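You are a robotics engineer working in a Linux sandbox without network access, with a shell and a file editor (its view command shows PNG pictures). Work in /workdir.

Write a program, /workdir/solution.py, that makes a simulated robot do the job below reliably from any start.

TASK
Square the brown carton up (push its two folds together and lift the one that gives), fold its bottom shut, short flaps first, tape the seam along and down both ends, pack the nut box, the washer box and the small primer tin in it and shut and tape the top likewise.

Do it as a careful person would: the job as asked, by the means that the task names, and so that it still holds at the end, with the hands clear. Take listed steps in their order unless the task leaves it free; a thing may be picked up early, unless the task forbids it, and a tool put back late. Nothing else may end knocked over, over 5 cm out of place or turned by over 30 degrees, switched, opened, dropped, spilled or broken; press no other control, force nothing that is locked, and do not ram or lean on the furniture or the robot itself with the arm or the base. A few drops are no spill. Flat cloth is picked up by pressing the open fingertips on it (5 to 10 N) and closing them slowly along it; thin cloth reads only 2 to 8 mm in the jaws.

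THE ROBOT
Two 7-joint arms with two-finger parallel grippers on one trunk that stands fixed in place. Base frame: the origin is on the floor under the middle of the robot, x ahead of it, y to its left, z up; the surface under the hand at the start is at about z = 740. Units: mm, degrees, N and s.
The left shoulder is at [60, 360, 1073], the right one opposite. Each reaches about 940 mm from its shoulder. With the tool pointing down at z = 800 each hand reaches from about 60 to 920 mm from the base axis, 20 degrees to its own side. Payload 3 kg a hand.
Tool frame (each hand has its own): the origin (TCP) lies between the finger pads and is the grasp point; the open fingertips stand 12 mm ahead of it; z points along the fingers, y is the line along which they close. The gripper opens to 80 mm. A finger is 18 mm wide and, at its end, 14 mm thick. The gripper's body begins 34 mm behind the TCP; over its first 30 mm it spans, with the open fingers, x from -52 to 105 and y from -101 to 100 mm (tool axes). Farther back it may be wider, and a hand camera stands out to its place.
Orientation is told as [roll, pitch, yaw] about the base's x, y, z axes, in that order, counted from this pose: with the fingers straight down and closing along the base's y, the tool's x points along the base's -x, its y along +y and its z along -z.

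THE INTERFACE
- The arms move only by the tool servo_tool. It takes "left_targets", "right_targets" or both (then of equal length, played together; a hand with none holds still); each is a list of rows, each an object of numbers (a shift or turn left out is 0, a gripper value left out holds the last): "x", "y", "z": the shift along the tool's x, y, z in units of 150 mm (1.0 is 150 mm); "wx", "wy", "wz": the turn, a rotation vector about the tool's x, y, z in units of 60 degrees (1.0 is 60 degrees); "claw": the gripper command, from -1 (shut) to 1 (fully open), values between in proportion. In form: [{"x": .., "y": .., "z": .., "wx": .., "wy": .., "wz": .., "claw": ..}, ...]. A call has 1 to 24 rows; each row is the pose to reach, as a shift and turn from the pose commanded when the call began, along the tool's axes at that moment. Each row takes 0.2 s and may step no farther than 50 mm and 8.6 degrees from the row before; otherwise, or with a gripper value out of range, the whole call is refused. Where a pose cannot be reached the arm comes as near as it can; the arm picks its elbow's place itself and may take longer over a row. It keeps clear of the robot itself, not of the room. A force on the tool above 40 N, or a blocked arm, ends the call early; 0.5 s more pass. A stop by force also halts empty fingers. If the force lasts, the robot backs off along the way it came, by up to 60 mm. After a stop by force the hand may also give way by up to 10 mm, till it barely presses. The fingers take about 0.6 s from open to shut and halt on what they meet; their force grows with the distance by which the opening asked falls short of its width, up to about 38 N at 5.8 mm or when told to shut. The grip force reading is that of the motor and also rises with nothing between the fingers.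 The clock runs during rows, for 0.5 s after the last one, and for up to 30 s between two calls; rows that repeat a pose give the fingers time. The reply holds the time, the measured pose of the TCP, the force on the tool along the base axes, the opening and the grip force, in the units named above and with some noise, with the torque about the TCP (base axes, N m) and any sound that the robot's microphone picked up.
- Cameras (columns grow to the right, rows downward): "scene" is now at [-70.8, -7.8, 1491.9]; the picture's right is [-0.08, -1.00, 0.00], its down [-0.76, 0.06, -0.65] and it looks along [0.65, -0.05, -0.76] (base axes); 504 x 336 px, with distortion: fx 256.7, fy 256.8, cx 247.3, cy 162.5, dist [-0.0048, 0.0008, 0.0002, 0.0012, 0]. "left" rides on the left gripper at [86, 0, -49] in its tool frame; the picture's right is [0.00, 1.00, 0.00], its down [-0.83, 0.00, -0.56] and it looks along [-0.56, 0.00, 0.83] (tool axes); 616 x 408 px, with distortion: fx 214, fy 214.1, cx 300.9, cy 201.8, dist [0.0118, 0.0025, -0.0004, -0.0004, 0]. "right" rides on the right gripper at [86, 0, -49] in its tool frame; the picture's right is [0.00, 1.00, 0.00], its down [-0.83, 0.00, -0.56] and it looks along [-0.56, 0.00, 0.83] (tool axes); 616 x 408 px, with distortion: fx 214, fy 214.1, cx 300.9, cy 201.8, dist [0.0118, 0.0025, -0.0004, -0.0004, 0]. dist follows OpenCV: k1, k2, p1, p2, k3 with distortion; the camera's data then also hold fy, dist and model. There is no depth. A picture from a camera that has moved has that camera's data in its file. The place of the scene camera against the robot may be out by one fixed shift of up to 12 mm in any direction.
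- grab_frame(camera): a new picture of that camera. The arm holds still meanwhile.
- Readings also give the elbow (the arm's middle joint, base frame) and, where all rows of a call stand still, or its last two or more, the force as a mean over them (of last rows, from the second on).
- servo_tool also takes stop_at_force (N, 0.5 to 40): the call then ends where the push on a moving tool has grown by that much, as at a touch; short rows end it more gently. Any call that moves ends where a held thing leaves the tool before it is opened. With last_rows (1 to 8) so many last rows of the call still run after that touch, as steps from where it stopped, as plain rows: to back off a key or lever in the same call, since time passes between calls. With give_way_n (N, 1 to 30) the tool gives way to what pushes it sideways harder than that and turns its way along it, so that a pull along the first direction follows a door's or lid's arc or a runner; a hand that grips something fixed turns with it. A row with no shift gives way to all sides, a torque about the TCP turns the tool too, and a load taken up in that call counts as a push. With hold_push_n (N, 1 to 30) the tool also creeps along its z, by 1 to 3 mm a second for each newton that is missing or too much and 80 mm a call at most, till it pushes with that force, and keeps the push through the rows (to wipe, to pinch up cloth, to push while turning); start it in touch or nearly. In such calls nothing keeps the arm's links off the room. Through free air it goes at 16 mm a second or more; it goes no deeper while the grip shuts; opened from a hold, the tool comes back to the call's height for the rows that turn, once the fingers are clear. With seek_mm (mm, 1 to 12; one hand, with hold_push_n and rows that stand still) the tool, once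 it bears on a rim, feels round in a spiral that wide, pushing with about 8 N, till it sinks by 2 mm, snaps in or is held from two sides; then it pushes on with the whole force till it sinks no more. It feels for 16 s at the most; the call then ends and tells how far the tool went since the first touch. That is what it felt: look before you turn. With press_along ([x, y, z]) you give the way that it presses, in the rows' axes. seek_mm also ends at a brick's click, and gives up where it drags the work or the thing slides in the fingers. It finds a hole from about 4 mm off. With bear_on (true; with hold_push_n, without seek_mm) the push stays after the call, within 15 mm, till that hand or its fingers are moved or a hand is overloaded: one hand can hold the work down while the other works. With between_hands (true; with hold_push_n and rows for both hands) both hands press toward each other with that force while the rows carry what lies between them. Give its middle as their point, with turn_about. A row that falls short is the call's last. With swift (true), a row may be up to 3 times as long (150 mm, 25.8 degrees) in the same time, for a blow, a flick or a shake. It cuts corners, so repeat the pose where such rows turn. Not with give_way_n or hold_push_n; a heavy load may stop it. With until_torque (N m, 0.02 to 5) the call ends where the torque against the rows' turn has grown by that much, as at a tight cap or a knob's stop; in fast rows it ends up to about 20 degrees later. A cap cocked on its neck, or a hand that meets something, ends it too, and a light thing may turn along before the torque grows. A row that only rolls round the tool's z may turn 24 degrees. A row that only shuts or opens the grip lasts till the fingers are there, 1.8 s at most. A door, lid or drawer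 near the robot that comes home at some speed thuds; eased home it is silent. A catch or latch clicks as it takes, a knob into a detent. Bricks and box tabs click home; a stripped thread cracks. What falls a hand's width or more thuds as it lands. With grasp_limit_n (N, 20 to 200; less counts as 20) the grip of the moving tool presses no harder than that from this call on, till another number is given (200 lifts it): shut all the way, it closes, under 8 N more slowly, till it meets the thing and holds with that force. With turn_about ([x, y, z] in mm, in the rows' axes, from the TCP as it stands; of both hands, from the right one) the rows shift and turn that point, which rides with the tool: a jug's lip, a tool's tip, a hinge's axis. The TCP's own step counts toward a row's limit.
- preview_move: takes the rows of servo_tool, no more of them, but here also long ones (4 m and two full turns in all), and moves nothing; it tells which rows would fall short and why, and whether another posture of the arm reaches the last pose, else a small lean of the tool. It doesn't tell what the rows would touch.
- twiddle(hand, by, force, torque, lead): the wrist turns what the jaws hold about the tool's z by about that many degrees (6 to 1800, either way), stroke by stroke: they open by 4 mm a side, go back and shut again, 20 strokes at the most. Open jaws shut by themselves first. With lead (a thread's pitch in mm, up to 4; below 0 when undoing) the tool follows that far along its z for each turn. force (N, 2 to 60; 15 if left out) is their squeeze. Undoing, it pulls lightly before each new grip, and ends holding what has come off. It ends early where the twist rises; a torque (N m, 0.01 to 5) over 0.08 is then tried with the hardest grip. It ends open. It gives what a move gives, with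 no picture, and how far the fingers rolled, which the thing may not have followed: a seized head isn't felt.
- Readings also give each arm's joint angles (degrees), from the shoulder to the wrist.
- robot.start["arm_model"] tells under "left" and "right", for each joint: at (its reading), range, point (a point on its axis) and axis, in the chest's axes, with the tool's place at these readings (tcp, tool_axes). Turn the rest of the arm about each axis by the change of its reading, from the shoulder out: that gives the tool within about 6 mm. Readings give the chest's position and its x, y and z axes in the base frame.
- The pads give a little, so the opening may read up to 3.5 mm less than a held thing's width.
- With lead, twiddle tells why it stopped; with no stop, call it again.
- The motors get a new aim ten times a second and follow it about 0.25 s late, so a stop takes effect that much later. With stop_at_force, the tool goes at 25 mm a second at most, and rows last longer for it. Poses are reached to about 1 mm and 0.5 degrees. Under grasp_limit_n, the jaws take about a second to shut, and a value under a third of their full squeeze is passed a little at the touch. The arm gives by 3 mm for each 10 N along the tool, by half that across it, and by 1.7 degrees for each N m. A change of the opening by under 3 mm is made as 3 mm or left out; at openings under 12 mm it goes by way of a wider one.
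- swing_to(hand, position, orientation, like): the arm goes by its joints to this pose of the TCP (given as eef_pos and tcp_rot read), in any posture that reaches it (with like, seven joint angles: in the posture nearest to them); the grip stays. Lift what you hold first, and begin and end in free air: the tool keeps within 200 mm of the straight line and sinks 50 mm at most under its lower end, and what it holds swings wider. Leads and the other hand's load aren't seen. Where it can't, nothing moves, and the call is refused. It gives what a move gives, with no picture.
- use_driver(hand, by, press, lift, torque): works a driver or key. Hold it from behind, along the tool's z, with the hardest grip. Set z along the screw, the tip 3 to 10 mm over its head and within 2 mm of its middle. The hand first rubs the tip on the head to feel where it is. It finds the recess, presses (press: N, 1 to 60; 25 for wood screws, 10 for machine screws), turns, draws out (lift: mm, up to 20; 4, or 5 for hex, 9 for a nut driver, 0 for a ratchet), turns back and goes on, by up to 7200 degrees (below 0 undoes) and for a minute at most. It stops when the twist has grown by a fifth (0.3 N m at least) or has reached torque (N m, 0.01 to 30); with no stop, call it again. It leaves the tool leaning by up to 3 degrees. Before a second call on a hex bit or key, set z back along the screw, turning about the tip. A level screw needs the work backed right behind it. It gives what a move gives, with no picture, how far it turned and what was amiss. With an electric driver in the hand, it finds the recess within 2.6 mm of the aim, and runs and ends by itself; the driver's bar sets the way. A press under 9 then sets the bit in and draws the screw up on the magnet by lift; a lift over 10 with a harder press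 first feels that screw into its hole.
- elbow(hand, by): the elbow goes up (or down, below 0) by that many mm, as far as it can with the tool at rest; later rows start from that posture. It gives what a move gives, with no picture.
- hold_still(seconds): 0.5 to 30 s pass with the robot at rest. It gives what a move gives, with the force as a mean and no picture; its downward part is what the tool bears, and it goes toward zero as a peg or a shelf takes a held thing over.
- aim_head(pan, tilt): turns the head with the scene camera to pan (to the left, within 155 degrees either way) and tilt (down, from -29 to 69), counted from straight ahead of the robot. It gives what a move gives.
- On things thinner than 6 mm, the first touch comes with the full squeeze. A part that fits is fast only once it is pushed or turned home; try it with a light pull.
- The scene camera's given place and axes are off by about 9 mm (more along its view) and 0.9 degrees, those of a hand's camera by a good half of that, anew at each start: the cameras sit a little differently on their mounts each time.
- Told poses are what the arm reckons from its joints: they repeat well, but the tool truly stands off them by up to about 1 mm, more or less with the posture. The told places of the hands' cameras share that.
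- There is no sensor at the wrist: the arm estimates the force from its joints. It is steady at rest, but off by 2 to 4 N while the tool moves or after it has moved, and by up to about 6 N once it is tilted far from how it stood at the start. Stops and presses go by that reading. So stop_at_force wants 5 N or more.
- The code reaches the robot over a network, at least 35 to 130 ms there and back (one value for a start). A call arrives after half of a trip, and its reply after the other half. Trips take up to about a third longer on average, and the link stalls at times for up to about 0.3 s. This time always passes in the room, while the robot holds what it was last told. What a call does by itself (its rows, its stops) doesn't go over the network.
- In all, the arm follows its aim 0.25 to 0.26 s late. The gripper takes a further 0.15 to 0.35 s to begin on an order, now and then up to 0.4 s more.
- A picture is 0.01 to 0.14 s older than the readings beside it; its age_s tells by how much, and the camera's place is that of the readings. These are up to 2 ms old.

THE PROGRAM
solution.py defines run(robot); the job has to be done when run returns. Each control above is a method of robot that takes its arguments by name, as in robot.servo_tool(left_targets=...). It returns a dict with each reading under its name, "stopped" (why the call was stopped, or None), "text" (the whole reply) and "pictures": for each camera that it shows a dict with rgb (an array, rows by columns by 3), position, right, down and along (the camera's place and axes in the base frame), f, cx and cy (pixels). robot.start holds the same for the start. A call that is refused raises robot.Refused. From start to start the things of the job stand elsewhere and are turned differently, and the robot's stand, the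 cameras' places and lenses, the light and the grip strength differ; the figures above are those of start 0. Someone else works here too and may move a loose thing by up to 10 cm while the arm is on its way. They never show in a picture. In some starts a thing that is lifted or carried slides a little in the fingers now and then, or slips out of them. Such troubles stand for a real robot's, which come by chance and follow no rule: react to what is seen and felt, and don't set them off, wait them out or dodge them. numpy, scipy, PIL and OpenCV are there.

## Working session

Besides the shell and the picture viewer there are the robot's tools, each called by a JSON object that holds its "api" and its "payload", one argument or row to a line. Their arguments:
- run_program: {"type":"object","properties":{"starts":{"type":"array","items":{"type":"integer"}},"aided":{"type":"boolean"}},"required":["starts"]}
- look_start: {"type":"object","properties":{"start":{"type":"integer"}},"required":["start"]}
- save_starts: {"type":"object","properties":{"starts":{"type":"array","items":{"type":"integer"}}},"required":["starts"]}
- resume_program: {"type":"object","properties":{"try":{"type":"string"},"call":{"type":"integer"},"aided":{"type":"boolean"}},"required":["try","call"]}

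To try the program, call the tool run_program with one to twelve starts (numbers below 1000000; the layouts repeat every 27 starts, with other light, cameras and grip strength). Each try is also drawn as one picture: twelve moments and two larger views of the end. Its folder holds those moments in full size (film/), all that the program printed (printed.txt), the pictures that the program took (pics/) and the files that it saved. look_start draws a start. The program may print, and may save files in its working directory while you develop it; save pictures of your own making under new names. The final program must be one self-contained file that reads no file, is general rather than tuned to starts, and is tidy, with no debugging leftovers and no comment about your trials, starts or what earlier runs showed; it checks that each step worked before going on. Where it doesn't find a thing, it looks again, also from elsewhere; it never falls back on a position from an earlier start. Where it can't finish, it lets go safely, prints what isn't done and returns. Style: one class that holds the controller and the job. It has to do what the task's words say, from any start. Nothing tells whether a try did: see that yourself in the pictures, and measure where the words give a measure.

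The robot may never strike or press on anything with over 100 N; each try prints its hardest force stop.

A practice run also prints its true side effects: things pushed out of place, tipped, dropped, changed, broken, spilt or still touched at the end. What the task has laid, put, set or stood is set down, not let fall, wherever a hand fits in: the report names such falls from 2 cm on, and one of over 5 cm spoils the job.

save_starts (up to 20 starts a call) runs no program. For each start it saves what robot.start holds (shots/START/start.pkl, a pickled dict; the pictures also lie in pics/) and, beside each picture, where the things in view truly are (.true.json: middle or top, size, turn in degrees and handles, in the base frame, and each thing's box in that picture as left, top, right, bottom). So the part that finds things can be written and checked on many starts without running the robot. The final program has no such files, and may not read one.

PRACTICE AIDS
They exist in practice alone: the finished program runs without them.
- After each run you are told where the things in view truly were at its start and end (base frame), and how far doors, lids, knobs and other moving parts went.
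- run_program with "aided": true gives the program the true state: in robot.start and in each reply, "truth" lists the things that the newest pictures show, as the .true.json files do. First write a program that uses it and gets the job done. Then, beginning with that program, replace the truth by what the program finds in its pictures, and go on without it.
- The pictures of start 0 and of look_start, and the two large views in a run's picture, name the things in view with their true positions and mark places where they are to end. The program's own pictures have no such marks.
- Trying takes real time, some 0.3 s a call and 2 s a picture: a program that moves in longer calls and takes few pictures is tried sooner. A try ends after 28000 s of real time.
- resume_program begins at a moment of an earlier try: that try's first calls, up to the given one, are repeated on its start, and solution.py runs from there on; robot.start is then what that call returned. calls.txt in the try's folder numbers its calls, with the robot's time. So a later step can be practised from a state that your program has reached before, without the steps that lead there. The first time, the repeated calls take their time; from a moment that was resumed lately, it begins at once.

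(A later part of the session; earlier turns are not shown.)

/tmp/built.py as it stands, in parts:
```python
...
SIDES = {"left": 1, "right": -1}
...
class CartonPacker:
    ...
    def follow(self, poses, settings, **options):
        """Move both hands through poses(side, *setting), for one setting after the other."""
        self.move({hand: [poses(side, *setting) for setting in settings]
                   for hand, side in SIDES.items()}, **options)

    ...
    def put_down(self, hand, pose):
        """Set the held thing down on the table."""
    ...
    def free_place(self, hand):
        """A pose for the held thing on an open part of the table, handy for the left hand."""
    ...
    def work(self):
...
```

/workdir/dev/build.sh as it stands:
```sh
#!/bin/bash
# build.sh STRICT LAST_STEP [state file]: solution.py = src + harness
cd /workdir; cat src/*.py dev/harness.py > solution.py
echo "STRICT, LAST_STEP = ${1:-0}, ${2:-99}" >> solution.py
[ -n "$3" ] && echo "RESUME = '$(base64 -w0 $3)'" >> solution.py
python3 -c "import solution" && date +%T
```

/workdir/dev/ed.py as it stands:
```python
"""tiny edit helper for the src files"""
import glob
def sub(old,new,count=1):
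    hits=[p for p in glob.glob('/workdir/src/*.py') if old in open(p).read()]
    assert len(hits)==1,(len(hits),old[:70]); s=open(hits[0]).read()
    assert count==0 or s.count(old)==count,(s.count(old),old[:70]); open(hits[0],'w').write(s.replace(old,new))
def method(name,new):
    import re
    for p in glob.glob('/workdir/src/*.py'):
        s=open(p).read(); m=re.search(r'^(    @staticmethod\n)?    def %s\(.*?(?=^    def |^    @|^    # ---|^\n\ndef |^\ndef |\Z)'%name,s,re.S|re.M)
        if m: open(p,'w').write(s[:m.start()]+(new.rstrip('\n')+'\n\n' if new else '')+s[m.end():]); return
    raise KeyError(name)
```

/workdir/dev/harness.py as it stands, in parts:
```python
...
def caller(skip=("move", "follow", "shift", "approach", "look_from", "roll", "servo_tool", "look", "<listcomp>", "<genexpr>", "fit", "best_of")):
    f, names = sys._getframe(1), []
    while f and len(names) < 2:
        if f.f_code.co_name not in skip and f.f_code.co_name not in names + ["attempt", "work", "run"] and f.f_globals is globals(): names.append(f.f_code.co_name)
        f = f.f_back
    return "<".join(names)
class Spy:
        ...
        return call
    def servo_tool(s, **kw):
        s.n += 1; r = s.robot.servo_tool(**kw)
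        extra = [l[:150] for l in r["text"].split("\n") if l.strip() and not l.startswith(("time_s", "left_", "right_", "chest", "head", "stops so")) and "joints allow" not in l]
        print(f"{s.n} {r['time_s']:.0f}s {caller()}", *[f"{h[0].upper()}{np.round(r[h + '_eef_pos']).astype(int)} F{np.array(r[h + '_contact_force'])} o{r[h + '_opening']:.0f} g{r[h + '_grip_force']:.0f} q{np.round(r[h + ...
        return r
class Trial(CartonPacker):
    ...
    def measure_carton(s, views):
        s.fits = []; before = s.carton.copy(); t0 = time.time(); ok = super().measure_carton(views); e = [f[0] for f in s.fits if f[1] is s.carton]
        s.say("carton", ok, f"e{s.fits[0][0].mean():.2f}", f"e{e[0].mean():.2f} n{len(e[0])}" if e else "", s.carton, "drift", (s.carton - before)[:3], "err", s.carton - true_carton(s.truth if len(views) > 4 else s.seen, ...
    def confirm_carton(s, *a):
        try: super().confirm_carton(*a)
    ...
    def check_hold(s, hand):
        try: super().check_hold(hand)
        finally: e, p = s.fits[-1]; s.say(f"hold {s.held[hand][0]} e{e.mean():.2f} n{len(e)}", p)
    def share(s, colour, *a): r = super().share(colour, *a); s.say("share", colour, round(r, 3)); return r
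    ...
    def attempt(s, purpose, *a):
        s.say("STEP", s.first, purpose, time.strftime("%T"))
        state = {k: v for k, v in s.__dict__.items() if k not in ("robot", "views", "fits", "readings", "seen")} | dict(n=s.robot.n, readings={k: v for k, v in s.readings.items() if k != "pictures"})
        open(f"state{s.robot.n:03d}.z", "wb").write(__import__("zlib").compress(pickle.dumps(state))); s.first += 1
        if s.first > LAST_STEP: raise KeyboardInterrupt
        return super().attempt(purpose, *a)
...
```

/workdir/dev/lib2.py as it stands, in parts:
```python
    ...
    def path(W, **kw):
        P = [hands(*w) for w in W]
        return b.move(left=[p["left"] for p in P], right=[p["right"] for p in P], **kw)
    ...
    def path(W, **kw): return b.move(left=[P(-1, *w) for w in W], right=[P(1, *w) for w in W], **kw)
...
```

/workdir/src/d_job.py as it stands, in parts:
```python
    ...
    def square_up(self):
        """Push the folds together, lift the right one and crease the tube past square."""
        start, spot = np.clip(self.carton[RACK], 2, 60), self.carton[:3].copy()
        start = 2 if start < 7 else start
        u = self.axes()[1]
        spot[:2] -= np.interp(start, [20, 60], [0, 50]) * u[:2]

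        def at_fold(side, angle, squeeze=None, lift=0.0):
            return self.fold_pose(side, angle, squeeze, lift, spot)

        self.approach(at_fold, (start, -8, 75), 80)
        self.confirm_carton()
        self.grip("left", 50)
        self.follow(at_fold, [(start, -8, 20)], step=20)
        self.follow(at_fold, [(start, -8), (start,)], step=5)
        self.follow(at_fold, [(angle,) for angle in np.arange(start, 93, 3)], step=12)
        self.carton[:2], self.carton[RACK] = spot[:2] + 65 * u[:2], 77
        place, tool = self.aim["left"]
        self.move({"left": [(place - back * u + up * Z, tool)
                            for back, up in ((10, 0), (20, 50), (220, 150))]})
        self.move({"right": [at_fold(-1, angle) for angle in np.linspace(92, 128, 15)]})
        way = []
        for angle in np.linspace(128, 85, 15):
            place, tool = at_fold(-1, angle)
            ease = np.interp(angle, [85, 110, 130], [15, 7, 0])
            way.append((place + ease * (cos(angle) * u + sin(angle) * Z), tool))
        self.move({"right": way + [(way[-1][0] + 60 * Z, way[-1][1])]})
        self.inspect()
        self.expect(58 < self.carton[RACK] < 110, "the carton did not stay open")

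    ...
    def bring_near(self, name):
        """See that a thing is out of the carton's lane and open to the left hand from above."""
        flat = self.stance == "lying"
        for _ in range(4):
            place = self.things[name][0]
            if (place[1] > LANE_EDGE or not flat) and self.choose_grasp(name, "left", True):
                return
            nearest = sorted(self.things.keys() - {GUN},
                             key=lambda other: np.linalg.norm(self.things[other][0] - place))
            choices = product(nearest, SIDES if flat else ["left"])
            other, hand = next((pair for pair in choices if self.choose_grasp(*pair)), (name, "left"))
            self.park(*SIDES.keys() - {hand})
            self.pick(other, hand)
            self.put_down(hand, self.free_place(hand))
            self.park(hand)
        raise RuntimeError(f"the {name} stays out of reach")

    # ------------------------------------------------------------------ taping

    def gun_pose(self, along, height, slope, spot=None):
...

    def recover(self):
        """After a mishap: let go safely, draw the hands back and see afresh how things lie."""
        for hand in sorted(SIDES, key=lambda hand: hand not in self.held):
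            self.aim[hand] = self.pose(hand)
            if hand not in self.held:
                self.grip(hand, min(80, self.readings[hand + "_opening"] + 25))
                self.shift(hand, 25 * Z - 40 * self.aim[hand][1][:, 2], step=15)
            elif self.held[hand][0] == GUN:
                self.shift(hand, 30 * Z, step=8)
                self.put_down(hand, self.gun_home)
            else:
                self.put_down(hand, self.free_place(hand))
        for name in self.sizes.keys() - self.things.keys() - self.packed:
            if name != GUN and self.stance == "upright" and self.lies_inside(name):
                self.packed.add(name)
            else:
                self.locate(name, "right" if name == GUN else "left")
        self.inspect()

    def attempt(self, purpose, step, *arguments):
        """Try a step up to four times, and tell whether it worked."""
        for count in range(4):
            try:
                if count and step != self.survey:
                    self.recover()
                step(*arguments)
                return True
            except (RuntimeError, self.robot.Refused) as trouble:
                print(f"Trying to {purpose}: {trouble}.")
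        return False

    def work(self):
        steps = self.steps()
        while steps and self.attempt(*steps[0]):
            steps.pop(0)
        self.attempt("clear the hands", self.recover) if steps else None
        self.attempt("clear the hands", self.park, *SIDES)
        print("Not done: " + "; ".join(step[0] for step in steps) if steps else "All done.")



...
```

```bash
cd /workdir && python3 - <<'E'
import sys; sys.path.insert(0,'dev')
from ed import *
sub('self.follow(at_fold, [(start, -8), (start,)], step=5)','self.follow(at_fold, [(start, -8), (start,)], step=2.2)')
method('work','''    def work(self):
        steps = self.steps()
        while steps and self.attempt(*steps[0]):
            steps.pop(0)
        if steps:
            self.attempt("let go", self.let_go)
        self.attempt("clear the hands", self.park, *SIDES)
        print("Not done: " + "; ".join(step[0] for step in steps) if steps else "All done.")
''')
sub('''    def recover(self):
        """After a mishap: let go safely, draw the hands back and see afresh how things lie."""
''','''    def let_go(self):
        """Set down what is held, open the fingers and draw the hands back."""
''')
sub('''                self.put_down(hand, self.free_place(hand))
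        for name in self.sizes''','''                self.put_down(hand, self.free_place(hand))

    def recover(self):
        """After a mishap: let go safely and see afresh how things lie."""
        self.let_go()
        for name in self.sizes''')
sub('if count and step != self.survey:','if count and step not in (self.survey, self.let_go, self.park):')
s=open('dev/harness.py').read()
s=s.replace('''        try: super().check_hold(hand)
        finally: e, p = s.fits[-1];''','''        s.fits = []
        try: super().check_hold(hand)
        finally: e, p = max(s.fits, key=lambda f: f[0].mean());''')
s=s.replace('''    def servo_tool(s, **kw):''','''    def swing_to(s, **kw):
        s.n += 1; print(s.n, "## swing", kw["hand"], caller(), file=s.log); return s.robot.swing_to(**kw)
    def servo_tool(s, **kw):''')
open('dev/harness.py','w').write(s)
E
dev/build.sh 0 99
```

```text
10:47:42
```

{"api": "run_program", "payload": {
  "starts": [2,4,17,18,21,22,25,0],
  "aided": true
}}

```text
start 2: the program ran to its end; ended at 741 s after 320 calls; force stops 0; side effects: none; picture: runs/073_start2/film.png
truly, at the start (base frame, mm): brown carton middle [690.0, -265.0, 742.0], turned -90.0 degrees; nut box middle [582.0, 5.0, 759.0], turned 82.0 degrees; brown carton inside top [645.0, -265.0, 828.0], turned -90.0 degrees; washer box middle [792.0, 94.0, 756.0], turned 147.0 degrees; small primer tin middle [742.0, 3.0, 760.0], turned -155.0 degrees; brown carton front bottom flap middle [596.0, -265.0, 742.0], turned to 0.0 degrees (shut 90.0, open 0.0); brown carton left bottom flap middle [600.0, -230.0, 749.0], turned to 0.0 degrees (shut 90.0, open 0.0); brown carton back bottom flap middle [596.0, -435.0, 752.0], turned to 0.0 degrees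 (shut 90.0, open 0.0); brown carton right bottom flap middle [600.0, -470.0, 745.0], turned to -0.0 degrees (shut 90.0, open 0.0); brown carton left wall middle [690.0, -230.0, 749.0], turned to 2.0 degrees (shut 90.0, open 0.0); brown carton back wall middle [690.0, -435.0, 752.0], turned to 178.0 degrees (shut 90.0, open 0.0)
truly, at the end (base frame, mm): brown carton middle [652.0, -218.0, 876.0], turned 3.0 degrees; nut box middle [643.0, 206.0, 759.0], turned 160.0 degrees; brown carton inside top [647.0, -131.0, 921.0], turned 3.0 degrees; washer box middle [792.0, 94.0, 756.0], turned 147.0 degrees; small primer tin middle [798.0, 218.0, 760.0], turned -84.0 degrees; brown carton front bottom flap middle [650.0, -175.0, 927.0], turned to 90.1 degrees (shut 90.0, open 0.0); brown carton left bottom flap middle [569.0, -136.0, 923.0], turned to 89.9 degrees (shut 90.0, open 0.0); brown carton left wall middle [526.0, -138.0, 876.0], turned to 89.8 degrees (shut 90.0, open 0.0); brown carton back wall middle [643.0, -45.0, 876.0], turned to 90.2 degrees (shut 90.0, open 0.0); brown carton front top flap middle [652.0, -217.0, 783.0], turned to 0.8 degrees (shut 90.0, open 0.0); brown carton back bottom flap middle [645.0, -88.0, 927.0], turned to 90.2 degrees (shut 90.0, open 0.0); red tape gun middle [735.0, -730.0, 769.0], turned 7.0 degrees
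truly, parts that move: brown carton front bottom flap turns from 90 (shut) to 0 (open) degrees: 0 at the start, 0 to 90.3 on the way, 90.1 at the end; brown carton left bottom flap turns from 90 (shut) to 0 (open) degrees: 0 at the start, 0 to 119.6 on the way, 89.9 at the end; brown carton back bottom flap turns from 90 (shut) to 0 (open) degrees: 0 at the start, -0.1 to 90.3 on the way, 90.2 at the end; brown carton right bottom flap turns from 90 (shut) to 0 (open) degrees: -0 at the start, -0 to 118.8 on the way, 89.9 at the end; brown carton left wall turns from 90 (shut) to 0 (open) degrees: 2 at the start, 2 to 132.1 on the way, 89.8 at the end; brown carton back wall turns from 90 (shut) to 0 (open) degrees: 178 at the start, 47.9 to 178 on the way, 90.2 at the end; brown carton back top flap turns from 90 (shut) to 0 (open) degrees: 0 at the start, -0.1 to 1.3 on the way, 0.9 at the end; brown carton right wall turns from 90 (shut) to 0 (open) degrees: 2 at the start, 2 to 92 on the way, 89.8 at the end
Trying to tape the bottom: the tape was not cut.
Trying to tape the bottom: the tape was not cut.
Trying to tape the bottom: the tape was not cut.
Trying to tape the bottom: the tape was not cut.
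Not done: tape the bottom; turn the carton upright; turn the carton toward the goods; pack the nut box; pack the washer box; pack the small primer tin; fold the short top flaps; turn the top seam toward the robot; fold the long top flaps; tape the top

start 4: the program ran to its end; ended at 705 s after 315 calls; force stops 0; side effects: none; picture: runs/073_start4/film.png
truly, at the start (base frame, mm): brown carton middle [683.0, -238.0, 742.0], turned -110.0 degrees; nut box middle [674.0, 161.0, 759.0], turned 58.0 degrees; brown carton inside top [641.0, -223.0, 828.0], turned -110.0 degrees; washer box middle [746.0, -24.0, 756.0], turned 54.0 degrees; small primer tin middle [598.0, 10.0, 760.0], turned 60.0 degrees; brown carton back bottom flap middle [537.0, -366.0, 752.0], turned to 0.0 degrees (shut 90.0, open 0.0); brown carton right bottom flap middle [528.0, -400.0, 745.0], turned to -0.0 degrees (shut 90.0, open 0.0); brown carton back wall middle [625.0, -398.0, 752.0], turned to 178.0 degrees (shut 90.0, open 0.0); brown carton front bottom flap middle [595.0, -206.0, 742.0], turned to 0.0 degrees (shut 90.0, open 0.0); brown carton left bottom flap middle [610.0, -175.0, 749.0], turned to 0.0 degrees (shut 90.0, open 0.0); brown carton left wall middle [695.0, -205.0, 749.0], turned to 2.0 degrees (shut 90.0, open 0.0); brown carton back top flap middle [713.0, -430.0, 752.0], turned to 0.0 degrees (shut 90.0, open 0.0); brown carton front top flap middle [771.0, -271.0, 742.0], turned to 0.0 degrees (shut 90.0, open 0.0)
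truly, at the end (base frame, mm): brown carton middle [631.0, -236.0, 792.0], turned 178.0 degrees; brown carton front top flap middle [632.0, -193.0, 843.0], turned to 90.2 degrees (shut 90.0, open 0.0); red tape gun middle [729.0, -697.0, 769.0], turned 14.0 degrees; brown carton right top flap middle [556.0, -146.0, 839.0], turned to 90.0 degrees (shut 90.0, open 0.0)
truly, parts that move: brown carton back bottom flap turns from 90 (shut) to 0 (open) degrees: 0 at the start, -0.2 to 90.1 on the way, 90 at the end; brown carton right bottom flap turns from 90 (shut) to 0 (open) degrees: -0 at the start, -0 to 120.5 on the way, 89.7 at the end; brown carton back wall turns from 90 (shut) to 0 (open) degrees: 178 at the start, 47.7 to 178 on the way, 90.1 at the end; brown carton front bottom flap turns from 90 (shut) to 0 (open) degrees: 0 at the start, -0.2 to 90.1 on the way, 90 at the end; brown carton left bottom flap turns from 90 (shut) to 0 (open) degrees: 0 at the start, 0 to 116.9 on the way, 89.7 at the end; brown carton left wall turns from 90 (shut) to 0 (open) degrees: 2 at the start, 2 to 132.3 on the way, 89.9 at the end; brown carton back top flap turns from 90 (shut) to 0 (open) degrees: 0 at the start, 0 to 90.3 on the way, 90.3 at the end; brown carton front top flap turns from 90 (shut) to 0 (open) degrees: 0 at the start, -0.2 to 90.3 on the way, 90.2 at the end
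All done.

start 17: the program ran to its end; ended at 976 s after 440 calls; force stops 0; side effects: none; picture: runs/073_start17/film.png
truly, at the start (base frame, mm): brown carton middle [695.0, -223.0, 742.0], turned -71.0 degrees; nut box middle [660.0, -29.0, 759.0], turned 12.0 degrees; brown carton inside top [653.0, -237.0, 828.0], turned -71.0 degrees; washer box middle [635.0, 115.0, 756.0], turned -147.0 degrees; small primer tin middle [848.0, 74.0, 760.0], turned -175.0 degrees; brown carton front bottom flap middle [606.0, -253.0, 742.0], turned to 0.0 degrees (shut 90.0, open 0.0); brown carton left bottom flap middle [598.0, -218.0, 749.0], turned to 0.0 degrees (shut 90.0, open 0.0); brown carton back bottom flap middle [660.0, -414.0, 752.0], turned to 0.0 degrees (shut 90.0, open 0.0); brown carton left wall middle [684.0, -190.0, 749.0], turned to 2.0 degrees (shut 90.0, open 0.0); brown carton back wall middle [749.0, -384.0, 752.0], turned to 178.0 degrees (shut 90.0, open 0.0); brown carton left top flap middle [769.0, -161.0, 749.0], turned to 0.0 degrees (shut 90.0, open 0.0); brown carton front top flap middle [784.0, -193.0, 742.0], turned to 0.0 degrees (shut 90.0, open 0.0); brown carton back top flap middle [838.0, -354.0, 752.0], turned to 0.0 degrees (shut 90.0, open 0.0)
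truly, at the end (base frame, mm): brown carton middle [637.0, -235.0, 792.0], turned 177.0 degrees; brown carton front top flap middle [640.0, -192.0, 843.0], turned to 90.2 degrees (shut 90.0, open 0.0); brown carton right top flap middle [563.0, -144.0, 839.0], turned to 90.0 degrees (shut 90.0, open 0.0); red tape gun middle [786.0, -627.0, 769.0], turned -6.0 degrees
truly, parts that move: brown carton front bottom flap turns from 90 (shut) to 0 (open) degrees: 0 at the start, -0.1 to 90.3 on the way, 90 at the end; brown carton left bottom flap turns from 90 (shut) to 0 (open) degrees: 0 at the start, 0 to 121.9 on the way, 89.7 at the end; brown carton back bottom flap turns from 90 (shut) to 0 (open) degrees: 0 at the start, -0.1 to 90.3 on the way, 90 at the end; brown carton left wall turns from 90 (shut) to 0 (open) degrees: 2 at the start, 2 to 132.2 on the way, 89.9 at the end; brown carton back wall turns from 90 (shut) to 0 (open) degrees: 178 at the start, 47.8 to 178 on the way, 90.1 at the end; brown carton left top flap turns from 90 (shut) to 0 (open) degrees: 0 at the start, 0 to 120.7 on the way, 90 at the end; brown carton front top flap turns from 90 (shut) to 0 (open) degrees: 0 at the start, 0 to 90.3 on the way, 90.2 at the end; brown carton back top flap turns from 90 (shut) to 0 (open) degrees: 0 at the start, -0.1 to 90.3 on the way, 90.3 at the end
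Trying to fold the short bottom flaps: a short flap did not stay folded.
Trying to tape the bottom: the tape gun has turned in the fingers.
Trying to pack the small primer tin: the small primer tin slipped out of the fingers.
Trying to tape the top: the tape does not cover the seam and both ends.
Trying to tape the top: the tape was not cut.
All done.

start 18: the program ran to its end; ended at 763 s after 348 calls; force stops 0; side effects: none; picture: runs/073_start18/film.png
truly, at the start (base frame, mm): brown carton middle [723.0, -151.0, 742.0], turned -111.0 degrees; nut box middle [601.0, 41.0, 759.0], turned -149.0 degrees; brown carton inside top [681.0, -135.0, 828.0], turned -111.0 degrees; washer box middle [777.0, 64.0, 756.0], turned 98.0 degrees; small primer tin middle [552.0, 155.0, 760.0], turned 127.0 degrees; brown carton back bottom flap middle [574.0, -276.0, 752.0], turned to 0.0 degrees (shut 90.0, open 0.0); brown carton right bottom flap middle [565.0, -310.0, 745.0], turned to -0.0 degrees (shut 90.0, open 0.0); brown carton back wall middle [662.0, -310.0, 752.0], turned to 178.0 degrees (shut 90.0, open 0.0); brown carton front bottom flap middle [635.0, -117.0, 742.0], turned to 0.0 degrees (shut 90.0, open 0.0); brown carton left bottom flap middle [652.0, -86.0, 749.0], turned to 0.0 degrees (shut 90.0, open 0.0); brown carton back top flap middle [749.0, -344.0, 752.0], turned to 0.0 degrees (shut 90.0, open 0.0)
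truly, at the end (base frame, mm): brown carton middle [618.0, -241.0, 792.0], turned -180.0 degrees; brown carton front top flap middle [618.0, -198.0, 843.0], turned to 90.2 degrees (shut 90.0, open 0.0); brown carton right top flap middle [539.0, -154.0, 839.0], turned to 90.0 degrees (shut 90.0, open 0.0); red tape gun middle [797.0, -583.0, 769.0], turned -11.0 degrees; brown carton right wall middle [496.0, -154.0, 792.0], turned to 89.9 degrees (shut 90.0, open 0.0)
truly, parts that move: brown carton back bottom flap turns from 90 (shut) to 0 (open) degrees: 0 at the start, -0.1 to 90.3 on the way, 90 at the end; brown carton right bottom flap turns from 90 (shut) to 0 (open) degrees: -0 at the start, -0 to 119.7 on the way, 89.9 at the end; brown carton back wall turns from 90 (shut) to 0 (open) degrees: 178 at the start, 48.7 to 178 on the way, 90.1 at the end; brown carton front bottom flap turns from 90 (shut) to 0 (open) degrees: 0 at the start, -0.1 to 90.3 on the way, 90 at the end; brown carton left bottom flap turns from 90 (shut) to 0 (open) degrees: 0 at the start, 0 to 119.2 on the way, 89.7 at the end; brown carton back top flap turns from 90 (shut) to 0 (open) degrees: 0 at the start, 0 to 90.3 on the way, 90.3 at the end; brown carton right wall turns from 90 (shut) to 0 (open) degrees: 2 at the start, 2 to 91.3 on the way, 89.9 at the end; brown carton right top flap turns from 90 (shut) to 0 (open) degrees: -0 at the start, -0 to 119.8 on the way, 90 at the end
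Trying to bring the nut box within reach: the nut box slipped out of the fingers.
Trying to pack the small primer tin: the small primer tin is not in the fingers.
Trying to pack the small primer tin: the small primer tin slipped out of the fingers.
All done.

start 21: the program ran to its end; ended at 671 s after 290 calls; force stops 0; side effects: none; picture: runs/073_start21/film.png
truly, at the start (base frame, mm): brown carton middle [555.0, -272.0, 742.0], turned -67.0 degrees; nut box middle [466.0, -22.0, 759.0], turned 99.0 degrees; brown carton inside top [514.0, -289.0, 828.0], turned -67.0 degrees; washer box middle [585.0, -65.0, 756.0], turned 167.0 degrees; small primer tin middle [576.0, 49.0, 760.0], turned 119.0 degrees; brown carton left bottom flap middle [458.0, -274.0, 749.0], turned to 0.0 degrees (shut 90.0, open 0.0); brown carton front bottom flap middle [468.0, -308.0, 742.0], turned to 0.0 degrees (shut 90.0, open 0.0); brown carton left wall middle [541.0, -240.0, 749.0], turned to 2.0 degrees (shut 90.0, open 0.0); brown carton back bottom flap middle [534.0, -465.0, 752.0], turned to 0.0 degrees (shut 90.0, open 0.0); brown carton back wall middle [620.0, -429.0, 752.0], turned to 178.0 degrees (shut 90.0, open 0.0); brown carton left top flap middle [624.0, -205.0, 749.0], turned to 0.0 degrees (shut 90.0, open 0.0); brown carton front top flap middle [642.0, -236.0, 742.0], turned to 0.0 degrees (shut 90.0, open 0.0); brown carton back top flap middle [707.0, -393.0, 752.0], turned to 0.0 degrees (shut 90.0, open 0.0)
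truly, at the end (base frame, mm): brown carton middle [634.0, -256.0, 876.0], turned 13.0 degrees; nut box middle [587.0, 168.0, 759.0], turned 140.0 degrees; brown carton inside top [614.0, -171.0, 921.0], turned 13.0 degrees; washer box middle [745.0, 236.0, 756.0], turned 160.0 degrees; small primer tin middle [727.0, 126.0, 760.0], turned -171.0 degrees; brown carton front bottom flap middle [624.0, -214.0, 927.0], turned to 90.2 degrees (shut 90.0, open 0.0); brown carton left bottom flap middle [538.0, -189.0, 923.0], turned to 90.0 degrees (shut 90.0, open 0.0); brown carton left wall middle [495.0, -199.0, 876.0], turned to 89.9 degrees (shut 90.0, open 0.0); brown carton front top flap middle [634.0, -255.0, 783.0], turned to 0.8 degrees (shut 90.0, open 0.0); brown carton back bottom flap middle [604.0, -129.0, 927.0], turned to 90.2 degrees (shut 90.0, open 0.0); brown carton left top flap middle [495.0, -199.0, 787.0], turned to 0.0 degrees (shut 90.0, open 0.0); brown carton back wall middle [594.0, -87.0, 876.0], turned to 90.1 degrees (shut 90.0, open 0.0); red tape gun middle [711.0, -762.0, 769.0], turned 17.0 degrees
truly, parts that move: brown carton left bottom flap turns from 90 (shut) to 0 (open) degrees: 0 at the start, 0 to 118.4 on the way, 90 at the end; brown carton front bottom flap turns from 90 (shut) to 0 (open) degrees: 0 at the start, -0.2 to 90.3 on the way, 90.2 at the end; brown carton left wall turns from 90 (shut) to 0 (open) degrees: 2 at the start, 2 to 132 on the way, 89.9 at the end; brown carton back bottom flap turns from 90 (shut) to 0 (open) degrees: 0 at the start, -0.1 to 90.3 on the way, 90.2 at the end; brown carton back wall turns from 90 (shut) to 0 (open) degrees: 178 at the start, 48 to 178 on the way, 90.1 at the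 end; brown carton left top flap turns from 90 (shut) to 0 (open) degrees: 0 at the start, 0 to 0 on the way, 0 at the end; brown carton front top flap turns from 90 (shut) to 0 (open) degrees: 0 at the start, 0 to 4.4 on the way, 0.8 at the end; brown carton back top flap turns from 90 (shut) to 0 (open) degrees: 0 at the start, 0 to 2.2 on the way, 0.4 at the end
Trying to bring the nut box within reach: the nut box slipped out of the fingers.
Trying to tape the bottom: the roller is caught.
Trying to tape the bottom: the tape gun slipped out of the fingers.
Trying to tape the bottom: the tape was not cut.
Trying to tape the bottom: the roller is caught.
Not done: tape the bottom; turn the carton upright; turn the carton toward the goods; pack the nut box; pack the washer box; pack the small primer tin; fold the short top flaps; turn the top seam toward the robot; fold the long top flaps; tape the top

start 22: the program ran to its end; ended at 926 s after 427 calls; force stops 1, the hardest at 40 N; side effects: none; picture: runs/073_start22/film.png
truly, at the start (base frame, mm): brown carton middle [740.0, -115.0, 742.0], turned -90.0 degrees; nut box middle [691.0, 84.0, 759.0], turned 156.0 degrees; brown carton inside top [695.0, -115.0, 828.0], turned -90.0 degrees; washer box middle [594.0, 77.0, 756.0], turned 99.0 degrees; small primer tin middle [591.0, 172.0, 760.0], turned -163.0 degrees; brown carton back bottom flap middle [646.0, -285.0, 752.0], turned to 0.0 degrees (shut 90.0, open 0.0); brown carton right bottom flap middle [650.0, -320.0, 745.0], turned to -0.0 degrees (shut 90.0, open 0.0); brown carton front bottom flap middle [646.0, -115.0, 742.0], turned to 0.0 degrees (shut 90.0, open 0.0); brown carton left bottom flap middle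 [650.0, -80.0, 749.0], turned to 0.0 degrees (shut 90.0, open 0.0); brown carton back wall middle [740.0, -285.0, 752.0], turned to 178.0 degrees (shut 90.0, open 0.0); brown carton left wall middle [740.0, -80.0, 749.0], turned to 2.0 degrees (shut 90.0, open 0.0); brown carton back top flap middle [834.0, -285.0, 752.0], turned to 0.0 degrees (shut 90.0, open 0.0); brown carton front top flap middle [834.0, -115.0, 742.0], turned to 0.0 degrees (shut 90.0, open 0.0); brown carton left top flap middle [830.0, -80.0, 749.0], turned to 0.0 degrees (shut 90.0, open 0.0)
truly, at the end (base frame, mm): brown carton middle [655.0, -237.0, 792.0], turned 179.0 degrees; brown carton front top flap middle [655.0, -194.0, 843.0], turned to 90.1 degrees (shut 90.0, open 0.0); red tape gun middle [777.0, -578.0, 769.0], turned 10.0 degrees; brown carton right top flap middle [577.0, -149.0, 839.0], turned to 89.9 degrees (shut 90.0, open 0.0); brown carton right wall middle [534.0, -148.0, 792.0], turned to 89.8 degrees (shut 90.0, open 0.0)
truly, parts that move: brown carton back bottom flap turns from 90 (shut) to 0 (open) degrees: 0 at the start, -0.2 to 90.1 on the way, 90 at the end; brown carton right bottom flap turns from 90 (shut) to 0 (open) degrees: -0 at the start, -0 to 118.2 on the way, 89.7 at the end; brown carton front bottom flap turns from 90 (shut) to 0 (open) degrees: 0 at the start, -0.2 to 90.2 on the way, 90 at the end; brown carton left bottom flap turns from 90 (shut) to 0 (open) degrees: 0 at the start, 0 to 119.8 on the way, 89.7 at the end; brown carton back wall turns from 90 (shut) to 0 (open) degrees: 178 at the start, 48.5 to 178 on the way, 90.2 at the end; brown carton left wall turns from 90 (shut) to 0 (open) degrees: 2 at the start, 2 to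 131.5 on the way, 89.8 at the end; brown carton back top flap turns from 90 (shut) to 0 (open) degrees: 0 at the start, 0 to 90.3 on the way, 90.2 at the end; brown carton front top flap turns from 90 (shut) to 0 (open) degrees: 0 at the start, -0.1 to 90.3 on the way, 90.1 at the end
Trying to bring the washer box within reach: the small primer tin slipped out of the fingers.
Trying to bring the washer box within reach: stopped in row 1 (left hand): the force on the tool passed its limit at 40 N (the readings are from after the stop); the commanded pose is now the measured one.
Trying to tape the top: the tape gun slipped out of the fingers.
Trying to tape the top: the tape was not cut.
Trying to tape the top: the tape gun slipped out of the fingers.
Trying to tape the top: the tape was not cut.
Not done: tape the top

start 25: the program ran to its end; ended at 397 s after 178 calls; force stops 0; side effects: none; picture: runs/073_start25/film.png
truly, at the start (base frame, mm): brown carton middle [671.0, -216.0, 742.0], turned -80.0 degrees; nut box middle [635.0, 41.0, 759.0], turned -109.0 degrees; brown carton inside top [627.0, -224.0, 828.0], turned -80.0 degrees; washer box middle [785.0, 82.0, 756.0], turned -4.0 degrees; small primer tin middle [701.0, 186.0, 760.0], turned -58.0 degrees; brown carton front bottom flap middle [579.0, -233.0, 742.0], turned to 0.0 degrees (shut 90.0, open 0.0); brown carton back bottom flap middle [608.0, -400.0, 752.0], turned to 0.0 degrees (shut 90.0, open 0.0); brown carton left bottom flap middle [576.0, -198.0, 749.0], turned to 0.0 degrees (shut 90.0, open 0.0); brown carton back wall middle [701.0, -384.0, 752.0], turned to 178.0 degrees (shut 90.0, open 0.0); brown carton left wall middle [665.0, -182.0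, 749.0], turned to 2.0 degrees (shut 90.0, open 0.0); brown carton front top flap middle [763.0, -200.0, 742.0], turned to 0.0 degrees (shut 90.0, open 0.0); brown carton left top flap middle [753.0, -166.0, 749.0], turned to 0.0 degrees (shut 90.0, open 0.0); brown carton back top flap middle [793.0, -367.0, 752.0], turned to 0.0 degrees (shut 90.0, open 0.0)
truly, at the end (base frame, mm): brown carton middle [648.0, -229.0, 876.0], turned -1.0 degrees; nut box middle [769.0, 304.0, 759.0], turned -20.0 degrees; brown carton inside top [649.0, -142.0, 921.0], turned -1.0 degrees; washer box middle [644.0, 305.0, 756.0], turned 175.0 degrees; small primer tin middle [701.0, 186.0, 760.0], turned -58.0 degrees; brown carton front bottom flap middle [648.0, -196.0, 955.0], turned to 50.0 degrees (shut 90.0, open 0.0); brown carton left bottom flap middle [570.0, -141.0, 925.0], turned to 87.4 degrees (shut 90.0, open 0.0); brown carton left wall middle [527.0, -141.0, 876.0], turned to 89.8 degrees (shut 90.0, open 0.0); brown carton front top flap middle [648.0, -228.0, 783.0], turned to 1.2 degrees (shut 90.0, open 0.0); brown carton back wall middle [650.0, -55.0, 876.0], turned to 90.2 degrees (shut 90.0, open 0.0); brown carton back bottom flap middle [650.0, -88.0, 956.0], turned to 48.7 degrees (shut 90.0, open 0.0); brown carton right bottom flap middle [728.0, -143.0, 925.0], turned to 87.3 degrees (shut 90.0, open 0.0)
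truly, parts that move: brown carton front bottom flap turns from 90 (shut) to 0 (open) degrees: 0 at the start, 0 to 90 on the way, 50 at the end; brown carton back bottom flap turns from 90 (shut) to 0 (open) degrees: 0 at the start, -0.1 to 89.9 on the way, 48.7 at the end; brown carton left bottom flap turns from 90 (shut) to 0 (open) degrees: 0 at the start, 0 to 121.4 on the way, 87.4 at the end; brown carton back wall turns from 90 (shut) to 0 (open) degrees: 178 at the start, 48.1 to 178 on the way, 90.2 at the end; brown carton left wall turns from 90 (shut) to 0 (open) degrees: 2 at the start, 2 to 131.9 on the way, 89.8 at the end; brown carton front top flap turns from 90 (shut) to 0 (open) degrees: 0 at the start, 0 to 5 on the way, 1.2 at the end; brown carton left top flap turns from 90 (shut) to 0 (open) degrees: 0 at the start, 0 to 0 on the way, 0 at the end; brown carton back top flap turns from 90 (shut) to 0 (open) degrees: 0 at the start, 0 to 1.7 on the way, 1.5 at the end
Trying to bring the nut box within reach: the nut box is not in the fingers.
Trying to tape the bottom: no hand can get at the tape gun.
Trying to tape the bottom: no hand can get at the tape gun.
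Trying to tape the bottom: no hand can get at the tape gun.
Trying to tape the bottom: no hand can get at the tape gun.
Not done: tape the bottom; turn the carton upright; turn the carton toward the goods; pack the nut box; pack the washer box; pack the small primer tin; fold the short top flaps; turn the top seam toward the robot; fold the long top flaps; tape the top

start 0: the program ran to its end; ended at 354 s after 162 calls; force stops 0; side effects: none; picture: runs/073_start0/film.png
truly, at the start (base frame, mm): brown carton middle [551.0, -152.0, 742.0], turned -61.0 degrees; nut box middle [725.0, 138.0, 759.0], turned -68.0 degrees; brown carton inside top [512.0, -174.0, 828.0], turned -61.0 degrees; washer box middle [551.0, 178.0, 756.0], turned 109.0 degrees; small primer tin middle [459.0, 99.0, 760.0], turned 52.0 degrees; brown carton back bottom flap middle [551.0, -346.0, 752.0], turned to 0.0 degrees (shut 90.0, open 0.0); brown carton front bottom flap middle [469.0, -198.0, 742.0], turned to 0.0 degrees (shut 90.0, open 0.0); brown carton left bottom flap middle [455.0, -165.0, 749.0], turned to 0.0 degrees (shut 90.0, open 0.0); brown carton back wall middle [633.0, -301.0, 752.0], turned to 178.0 degrees (shut 90.0, open 0.0); brown carton left top flap middle [612.0, -78.0, 749.0], turned to 0.0 degrees (shut 90.0, open 0.0); brown carton left wall middle [534.0, -121.0, 749.0], turned to 2.0 degrees (shut 90.0, open 0.0); brown carton front top flap middle [633.0, -107.0, 742.0], turned to 0.0 degrees (shut 90.0, open 0.0); brown carton back top flap middle [715.0, -255.0, 752.0], turned to 0.0 degrees (shut 90.0, open 0.0)
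truly, at the end (base frame, mm): brown carton middle [614.0, -275.0, 876.0], turned 8.0 degrees; nut box middle [725.0, 138.0, 759.0], turned -68.0 degrees; brown carton inside top [602.0, -189.0, 921.0], turned 8.0 degrees; washer box middle [551.0, 178.0, 756.0], turned 109.0 degrees; small primer tin middle [459.0, 99.0, 760.0], turned 52.0 degrees; brown carton front bottom flap middle [608.0, -232.0, 927.0], turned to 90.2 degrees (shut 90.0, open 0.0); brown carton left bottom flap middle [525.0, -200.0, 923.0], turned to 90.0 degrees (shut 90.0, open 0.0); brown carton left wall middle [482.0, -205.0, 876.0], turned to 89.9 degrees (shut 90.0, open 0.0); brown carton front top flap middle [614.0, -274.0, 783.0], turned to 0.8 degrees (shut 90.0, open 0.0); brown carton back bottom flap middle [597.0, -146.0, 927.0], turned to 90.2 degrees (shut 90.0, open 0.0); brown carton left top flap middle [482.0, -205.0, 787.0], turned to -0.0 degrees (shut 90.0, open 0.0); red tape gun middle [758.0, -649.0, 769.0], turned -14.0 degrees; brown carton back wall middle [591.0, -103.0, 876.0], turned to 90.1 degrees (shut 90.0, open 0.0)
truly, parts that move: brown carton back bottom flap turns from 90 (shut) to 0 (open) degrees: 0 at the start, -0.6 to 90.2 on the way, 90.2 at the end; brown carton front bottom flap turns from 90 (shut) to 0 (open) degrees: 0 at the start, -0.5 to 90.3 on the way, 90.2 at the end; brown carton left bottom flap turns from 90 (shut) to 0 (open) degrees: 0 at the start, 0 to 119.2 on the way, 90 at the end; brown carton back wall turns from 90 (shut) to 0 (open) degrees: 178 at the start, 48.6 to 178 on the way, 90.1 at the end; brown carton left top flap turns from 90 (shut) to 0 (open) degrees: 0 at the start, 0 to 0 on the way, -0 at the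 end; brown carton left wall turns from 90 (shut) to 0 (open) degrees: 2 at the start, 2 to 131.4 on the way, 89.9 at the end; brown carton front top flap turns from 90 (shut) to 0 (open) degrees: 0 at the start, 0 to 4.2 on the way, 0.8 at the end; brown carton back top flap turns from 90 (shut) to 0 (open) degrees: 0 at the start, 0 to 1.6 on the way, 1.6 at the end
Trying to tape the bottom: the tape does not cover the seam and both ends.
Trying to tape the bottom: a pose was out of reach.
Trying to tape the bottom: a pose was out of reach.
Trying to tape the bottom: a pose was out of reach.
Trying to let go: a pose was out of reach.
Trying to let go: a pose was out of reach.
Trying to let go: a pose was out of reach.
Trying to let go: a pose was out of reach.
Not done: tape the bottom; turn the carton upright; turn the carton toward the goods; pack the nut box; pack the washer box; pack the small primer tin; fold the short top flaps; turn the top seam toward the robot; fold the long top flaps; tape the top
```

```bash
cd /workdir && python3 dev/odd.py 073 200
```

```text
== 073_start0
65 swing left swing_to<unwind
116 extra 1.5
133 tape 27 [16 15 14 15 16 16 16 17 15 15 15 15 14 14 14 11 13 16 18 16 17 18 0 17 17 17 16]
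133 RECOVER
137 324s let_go<recover R[781 -315 1062] F[-0.5 1.5 0.4] o80 g0 !! right hand out of reach, approached as far as the arm can: row 3 (row 3: the arm is stretched; short by 5.0 mm and 0.0 degrees)
137 RECOVER
141 328s let_go<recover R[779 -316 1065] F[-0.7 1.1 0.8] o80 g0 !! right hand out of reach, approached as far as the arm can: row 1 (row 1: the arm is stretched; short by 10.0 mm and 0.0 degrees)
141 RECOVER
145 332s let_go<recover R[779 -317 1067] F[-0.4 0.8 0.9] o80 g0 !! right hand out of reach, approached as far as the arm can: row 1 (row 1: the arm is stretched; short by 10.0 mm and 0.0 degrees)
149 337s let_go R[778 -317 1070] F[-1 0.1 -0.2] o80 g0 !! right hand out of reach, approached as far as the arm can: row 1 (row 1: the arm is stretched; short by 10.0 mm and 0.0 degrees)
153 341s let_go R[778 -318 1072] F[-0.8 0 -0.4] o80 g0 !! right hand out of reach, approached as far as the arm can: row 1 (row 1: the arm is stretched; short by 10.0 mm and 0.0 degrees)
157 345s let_go R[777 -318 1075] F[-1.1 0.2 0.2] o80 g0 !! right hand out of reach, approached as far as the arm can: row 1 (row 1: the arm is stretched; short by 11.0 mm and 0.0 degrees)
161 350s let_go R[777 -317 1077] F[-0.7 0 -0.1] o80 g0 !! right hand out of reach, approached as far as the arm can: row 1 (row 1: the arm is stretched; short by 11.0 mm and 0.0 degrees)
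grip g38
== 073_start17
89 RECOVER
147 hold tape gun e0.41 n66 [-0.5 -0.1 -0.4 8.8]
147 RECOVER
175 hold tape gun e0.39 n68 [2.7 0.3 -0.4 -0.6]
253 hold washer box e0.41 n106 [-2.9 -0 0.8 -1.2]
262 MOVED small primer tin [597.0, 252.0, 760.0] [565.0, 158.0, 760.0] -2.0 0
268 609s pick<pack L[565 158 806] F[0.6 0.6 0.2] o43 g0 !! stopped in row 4 (left hand): the held thing left the tool; the commanded pose is now the measured one
268 RECOVER
273 share green 0.0
310 swing right swing_to<unwind
351 784s press_roller<run_gun R[789 -157 1029] F[2.4 1 2.9] o22 g22 !! heard: snap, rip
376 tape 27 [15 15 15 16 15 16 15 15 16 15 15 15 15 15 15 14 14 14 15 18 19 18 18 0 0 0 6]
376 RECOVER
386 tape 27 [15 16 15 15 16 15 16 16 16 16 16 16 15 15 14 14 14 14 16 19 18 18 18 0 0 0 7]
401 hold tape gun e0.39 n68 [3.3 0.1 -1.1 -0.8]
418 RECOVER
grip g22 g23
== 073_start18
23 72s travel<put_down L[667 282 811] F[-1.4 -1.1 1.4] o37 g0 !! stopped in row 16 (left hand): the held thing left the tool; the commanded pose is now the measured one
23 RECOVER
221 RECOVER
227 MOVED small primer tin [552.0, 155.0, 760.0] [640.0, 192.0, 760.0] 133.0 0
238 526s travel<pack L[603 34 980] F[-0.7 -0.1 1.6] o45 g0 !! heard: thud stopped in row 20 (left hand): the held thing left the tool; the commanded pose is now the measured one
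238 RECOVER
243 share green 0.0
302 swing right swing_to<unwind
grip g32
== 073_start2
57 confirm e0.13 n516 [1.4 0.2 0.5] err [2.1 -1.1 -0.1 -0.1]
96 carton True e0.27 e0.27 n712 [636.9 -141 -4.3 87.7 1.5 59.9 -1.6 60.4] drift [0.4 -3.5 -0.3] err [0.4 -3.5 -0.3 0.7 1.5 -0.2 -1.6 -0.7] 2s
131 hold tape gun e0.41 n69 [1.5 1.2 -3.1 -0.7]
135 315s press_roller<run_gun R[791 -124 1110] F[3.5 -2.3 2.9] o22 g22 !! heard: snap, rip
148 RECOVER
158 measure tape gun True m0.69 e0.33 [730.9 -726.5 9.2] err [3.9 -0.5 0.2] tilt 0
166 tape 27 [14 14 15 16 15 16 16 16 16 15 15 14 14 13 13 13 13 12 15 18 18 17 17 0 0 1 14]
173 measure tape gun True m0.85 e0.35 [730.2 -726.7 9.1] err [3.2 -0.7 0.1] tilt 0
187 extra 1.5
197 extra 1.5
201 RECOVER
219 tape 27 [14 14 15 15 15 15 15 15 15 15 14 13 13 13 13 13 12 12 13 18 18 17 17 0 0 1 13]
241 extra 1.5
254 RECOVER
272 tape 27 [14 14 15 15 15 15 16 16 15 15 15 14 13 12 13 13 12 12 15 18 18 18 17 0 0 1 12]
280 measure tape gun True m0.86 e0.35 [734.1 -728.4 7.8] err [3.1 -0.4 -0.2] tilt 0
294 extra 1.5
grip g22 g23
== 073_start21
17 MOVED nut box [466.0, -22.0, 759.0] [463.0, 38.0, 759.0] 98.0 0
17 measure nut box True m0.99 e0.37 [464.2 34.8 97.7] err [1.2 -3.2 -0.3] tilt 0
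19 MOVED nut box [463.0, 38.0, 759.0] [462.0, 72.0, 759.0] 98.0 0
26 71s travel<put_down L[602 180 808] F[-0.6 -2 1.7] o8 g0 !! stopped in row 16 (left hand): the held thing left the tool; the commanded pose is now the measured one
26 RECOVER
77 confirm e0.14 n512 [-3.3 0.3 0.6] err [-2.9 0.1 -0 0.1]
151 hold tape gun e0.40 n64 [5.5 -0.1 -1.3 -0.2]
156 RECOVER
166 MOVED tape gun [801.0, -145.0, 1107.0] [711.0, -762.0, 769.0] 17.0 0
171 carton True e0.14 e0.10 n595 [559.1 -180.4 11.2 65.6 47.7 81.1 52.8 98 ] drift [-35.9 0.9 1.2] err [-35.4 0.1 1.2 -24.7 -4.6 0.4 10.4] 3s
183 416s travel<run_gun R[688 -784 852] F[0.8 0.4 -1.1] o0 g16 !! stopped in row 5 (right hand): the held thing left the tool; the commanded pose is now the measured one
183 RECOVER
191 carton True e0.09 e0.20 n550 [591.7 -176.5 9.4 89.4 52.2 91 52.9 92.4] drift [32.6 3.8 -1.8] err [-0.3 -0.5 0.4 -0.2 -0.1 0.5 4.8] 3s
221 extra 1.5
225 RECOVER
243 tape 27 [16 17 17 16 16 15 17 17 18 17 17 17 16 16 15 14 14 16 17 18 16 17 0 0 0 0 0]
276 extra 4.5
grip g21
== 073_start22
24 68s lower<put_down L[691 247 792] F[-0.3 1.5 3.6] o0 g18 !! stopped in row 2 (left hand): the held thing left the tool; the commanded pose is now the measured one
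24 RECOVER
25 69s grip<let_go L[691 247 792] F[-0.2 0.4 2.5] o0 g0 !! stopped in row 1 (left hand): the force on the tool passed its limit at 40 N (the readings are from after the stop); the commanded pose is no
25 RECOVER
162 extra 1.5
243 hold small primer tin e0.24 n102 [-0.5 -0.3 0.4 0.2]
260 swing right swing_to<unwind
300 647s travel<run_gun R[788 -422 905] F[-1.1 -0.3 -1.2] o0 g17 !! stopped in row 20 (right hand): the held thing left the tool; the commanded pose is now the measured one
300 RECOVER
339 RECOVER
356 tape 27 [14 14 15 15 15 15 15 15 16 16 16 15 15 13 14 13 13 13 14 15 15 14 14 0 0 0 2]
370 804s travel<run_gun R[800 -380 926] F[-3 -0.5 -1.7] o0 g15 !! stopped in row 4 (right hand): the held thing left the tool; the commanded pose is now the measured one
370 RECOVER
381 tape 27 [14 14 15 15 15 14 16 15 16 16 16 15 15 15 14 13 13 13 16 13 13 14 14 0 0 0 2]
411 extra 1.5
421 913s lower<put_down R[751 -599 772] F[-2.1 2 -0.5] o22 g22 !! stopped in row 5 (right hand): the force on the tool changed by as much as was asked; the commanded pose now lies on the row's line, a
grip g22 g21
== 073_start25
20 RECOVER
26 MOVED nut box [635.0, 41.0, 759.0] [596.0, -5.0, 759.0] -109.0 0
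74 confirm e0.17 n507 [-3.1 -1.4 0.2] err [-2.8 -0.7 0.2 0.2]
137 RECOVER
144 carton True e0.12 e0.23 n559 [657.2 -141.2 -1.1 90 49.5 95.6 43.9 80.1] drift [-3 -3.2 0.7] err [0.2 -1.2 -0.1 0.3 1.2 -0.1 -7.2] 3s
149 RECOVER
156 carton True e0.11 e0.22 n585 [654.2 -142.7 -0.9 90.3 49.5 109.7 46.5 65.7] drift [-3 -1.5 0.2] err [-0.3 -0.7 0.1 0.3 0.8 -0.3 -21.6] 3s
161 RECOVER
168 carton True e0.16 e0.23 n550 [651.9 -141.8 -0.5 89.9 50.7 96.5 48.6 95 ] drift [-2.4 0.9 0.4] err [0.4 0.2 0.5 -0.1 1.1 0.7 7.6] 3s
grip
== 073_start4
59 confirm e0.13 n518 [-1.2 0.3 -0.1] err [-1.3 0.6 -0.1 -0 ]
146 extra 1.5
162 carton True e0.16 e0.15 n815 [645.5 -158.5 -0.3 90.7 100.3 69.4 98.4 53 ] drift [2.1 -1.3 0.2] err [0.5 -0.5 -0.3 0.7 10.2 -20.4 8.3 -36.8] 5s
227 hold small primer tin e0.21 n103 [0.9 0.1 -0.3 0.2]
grip g33
```

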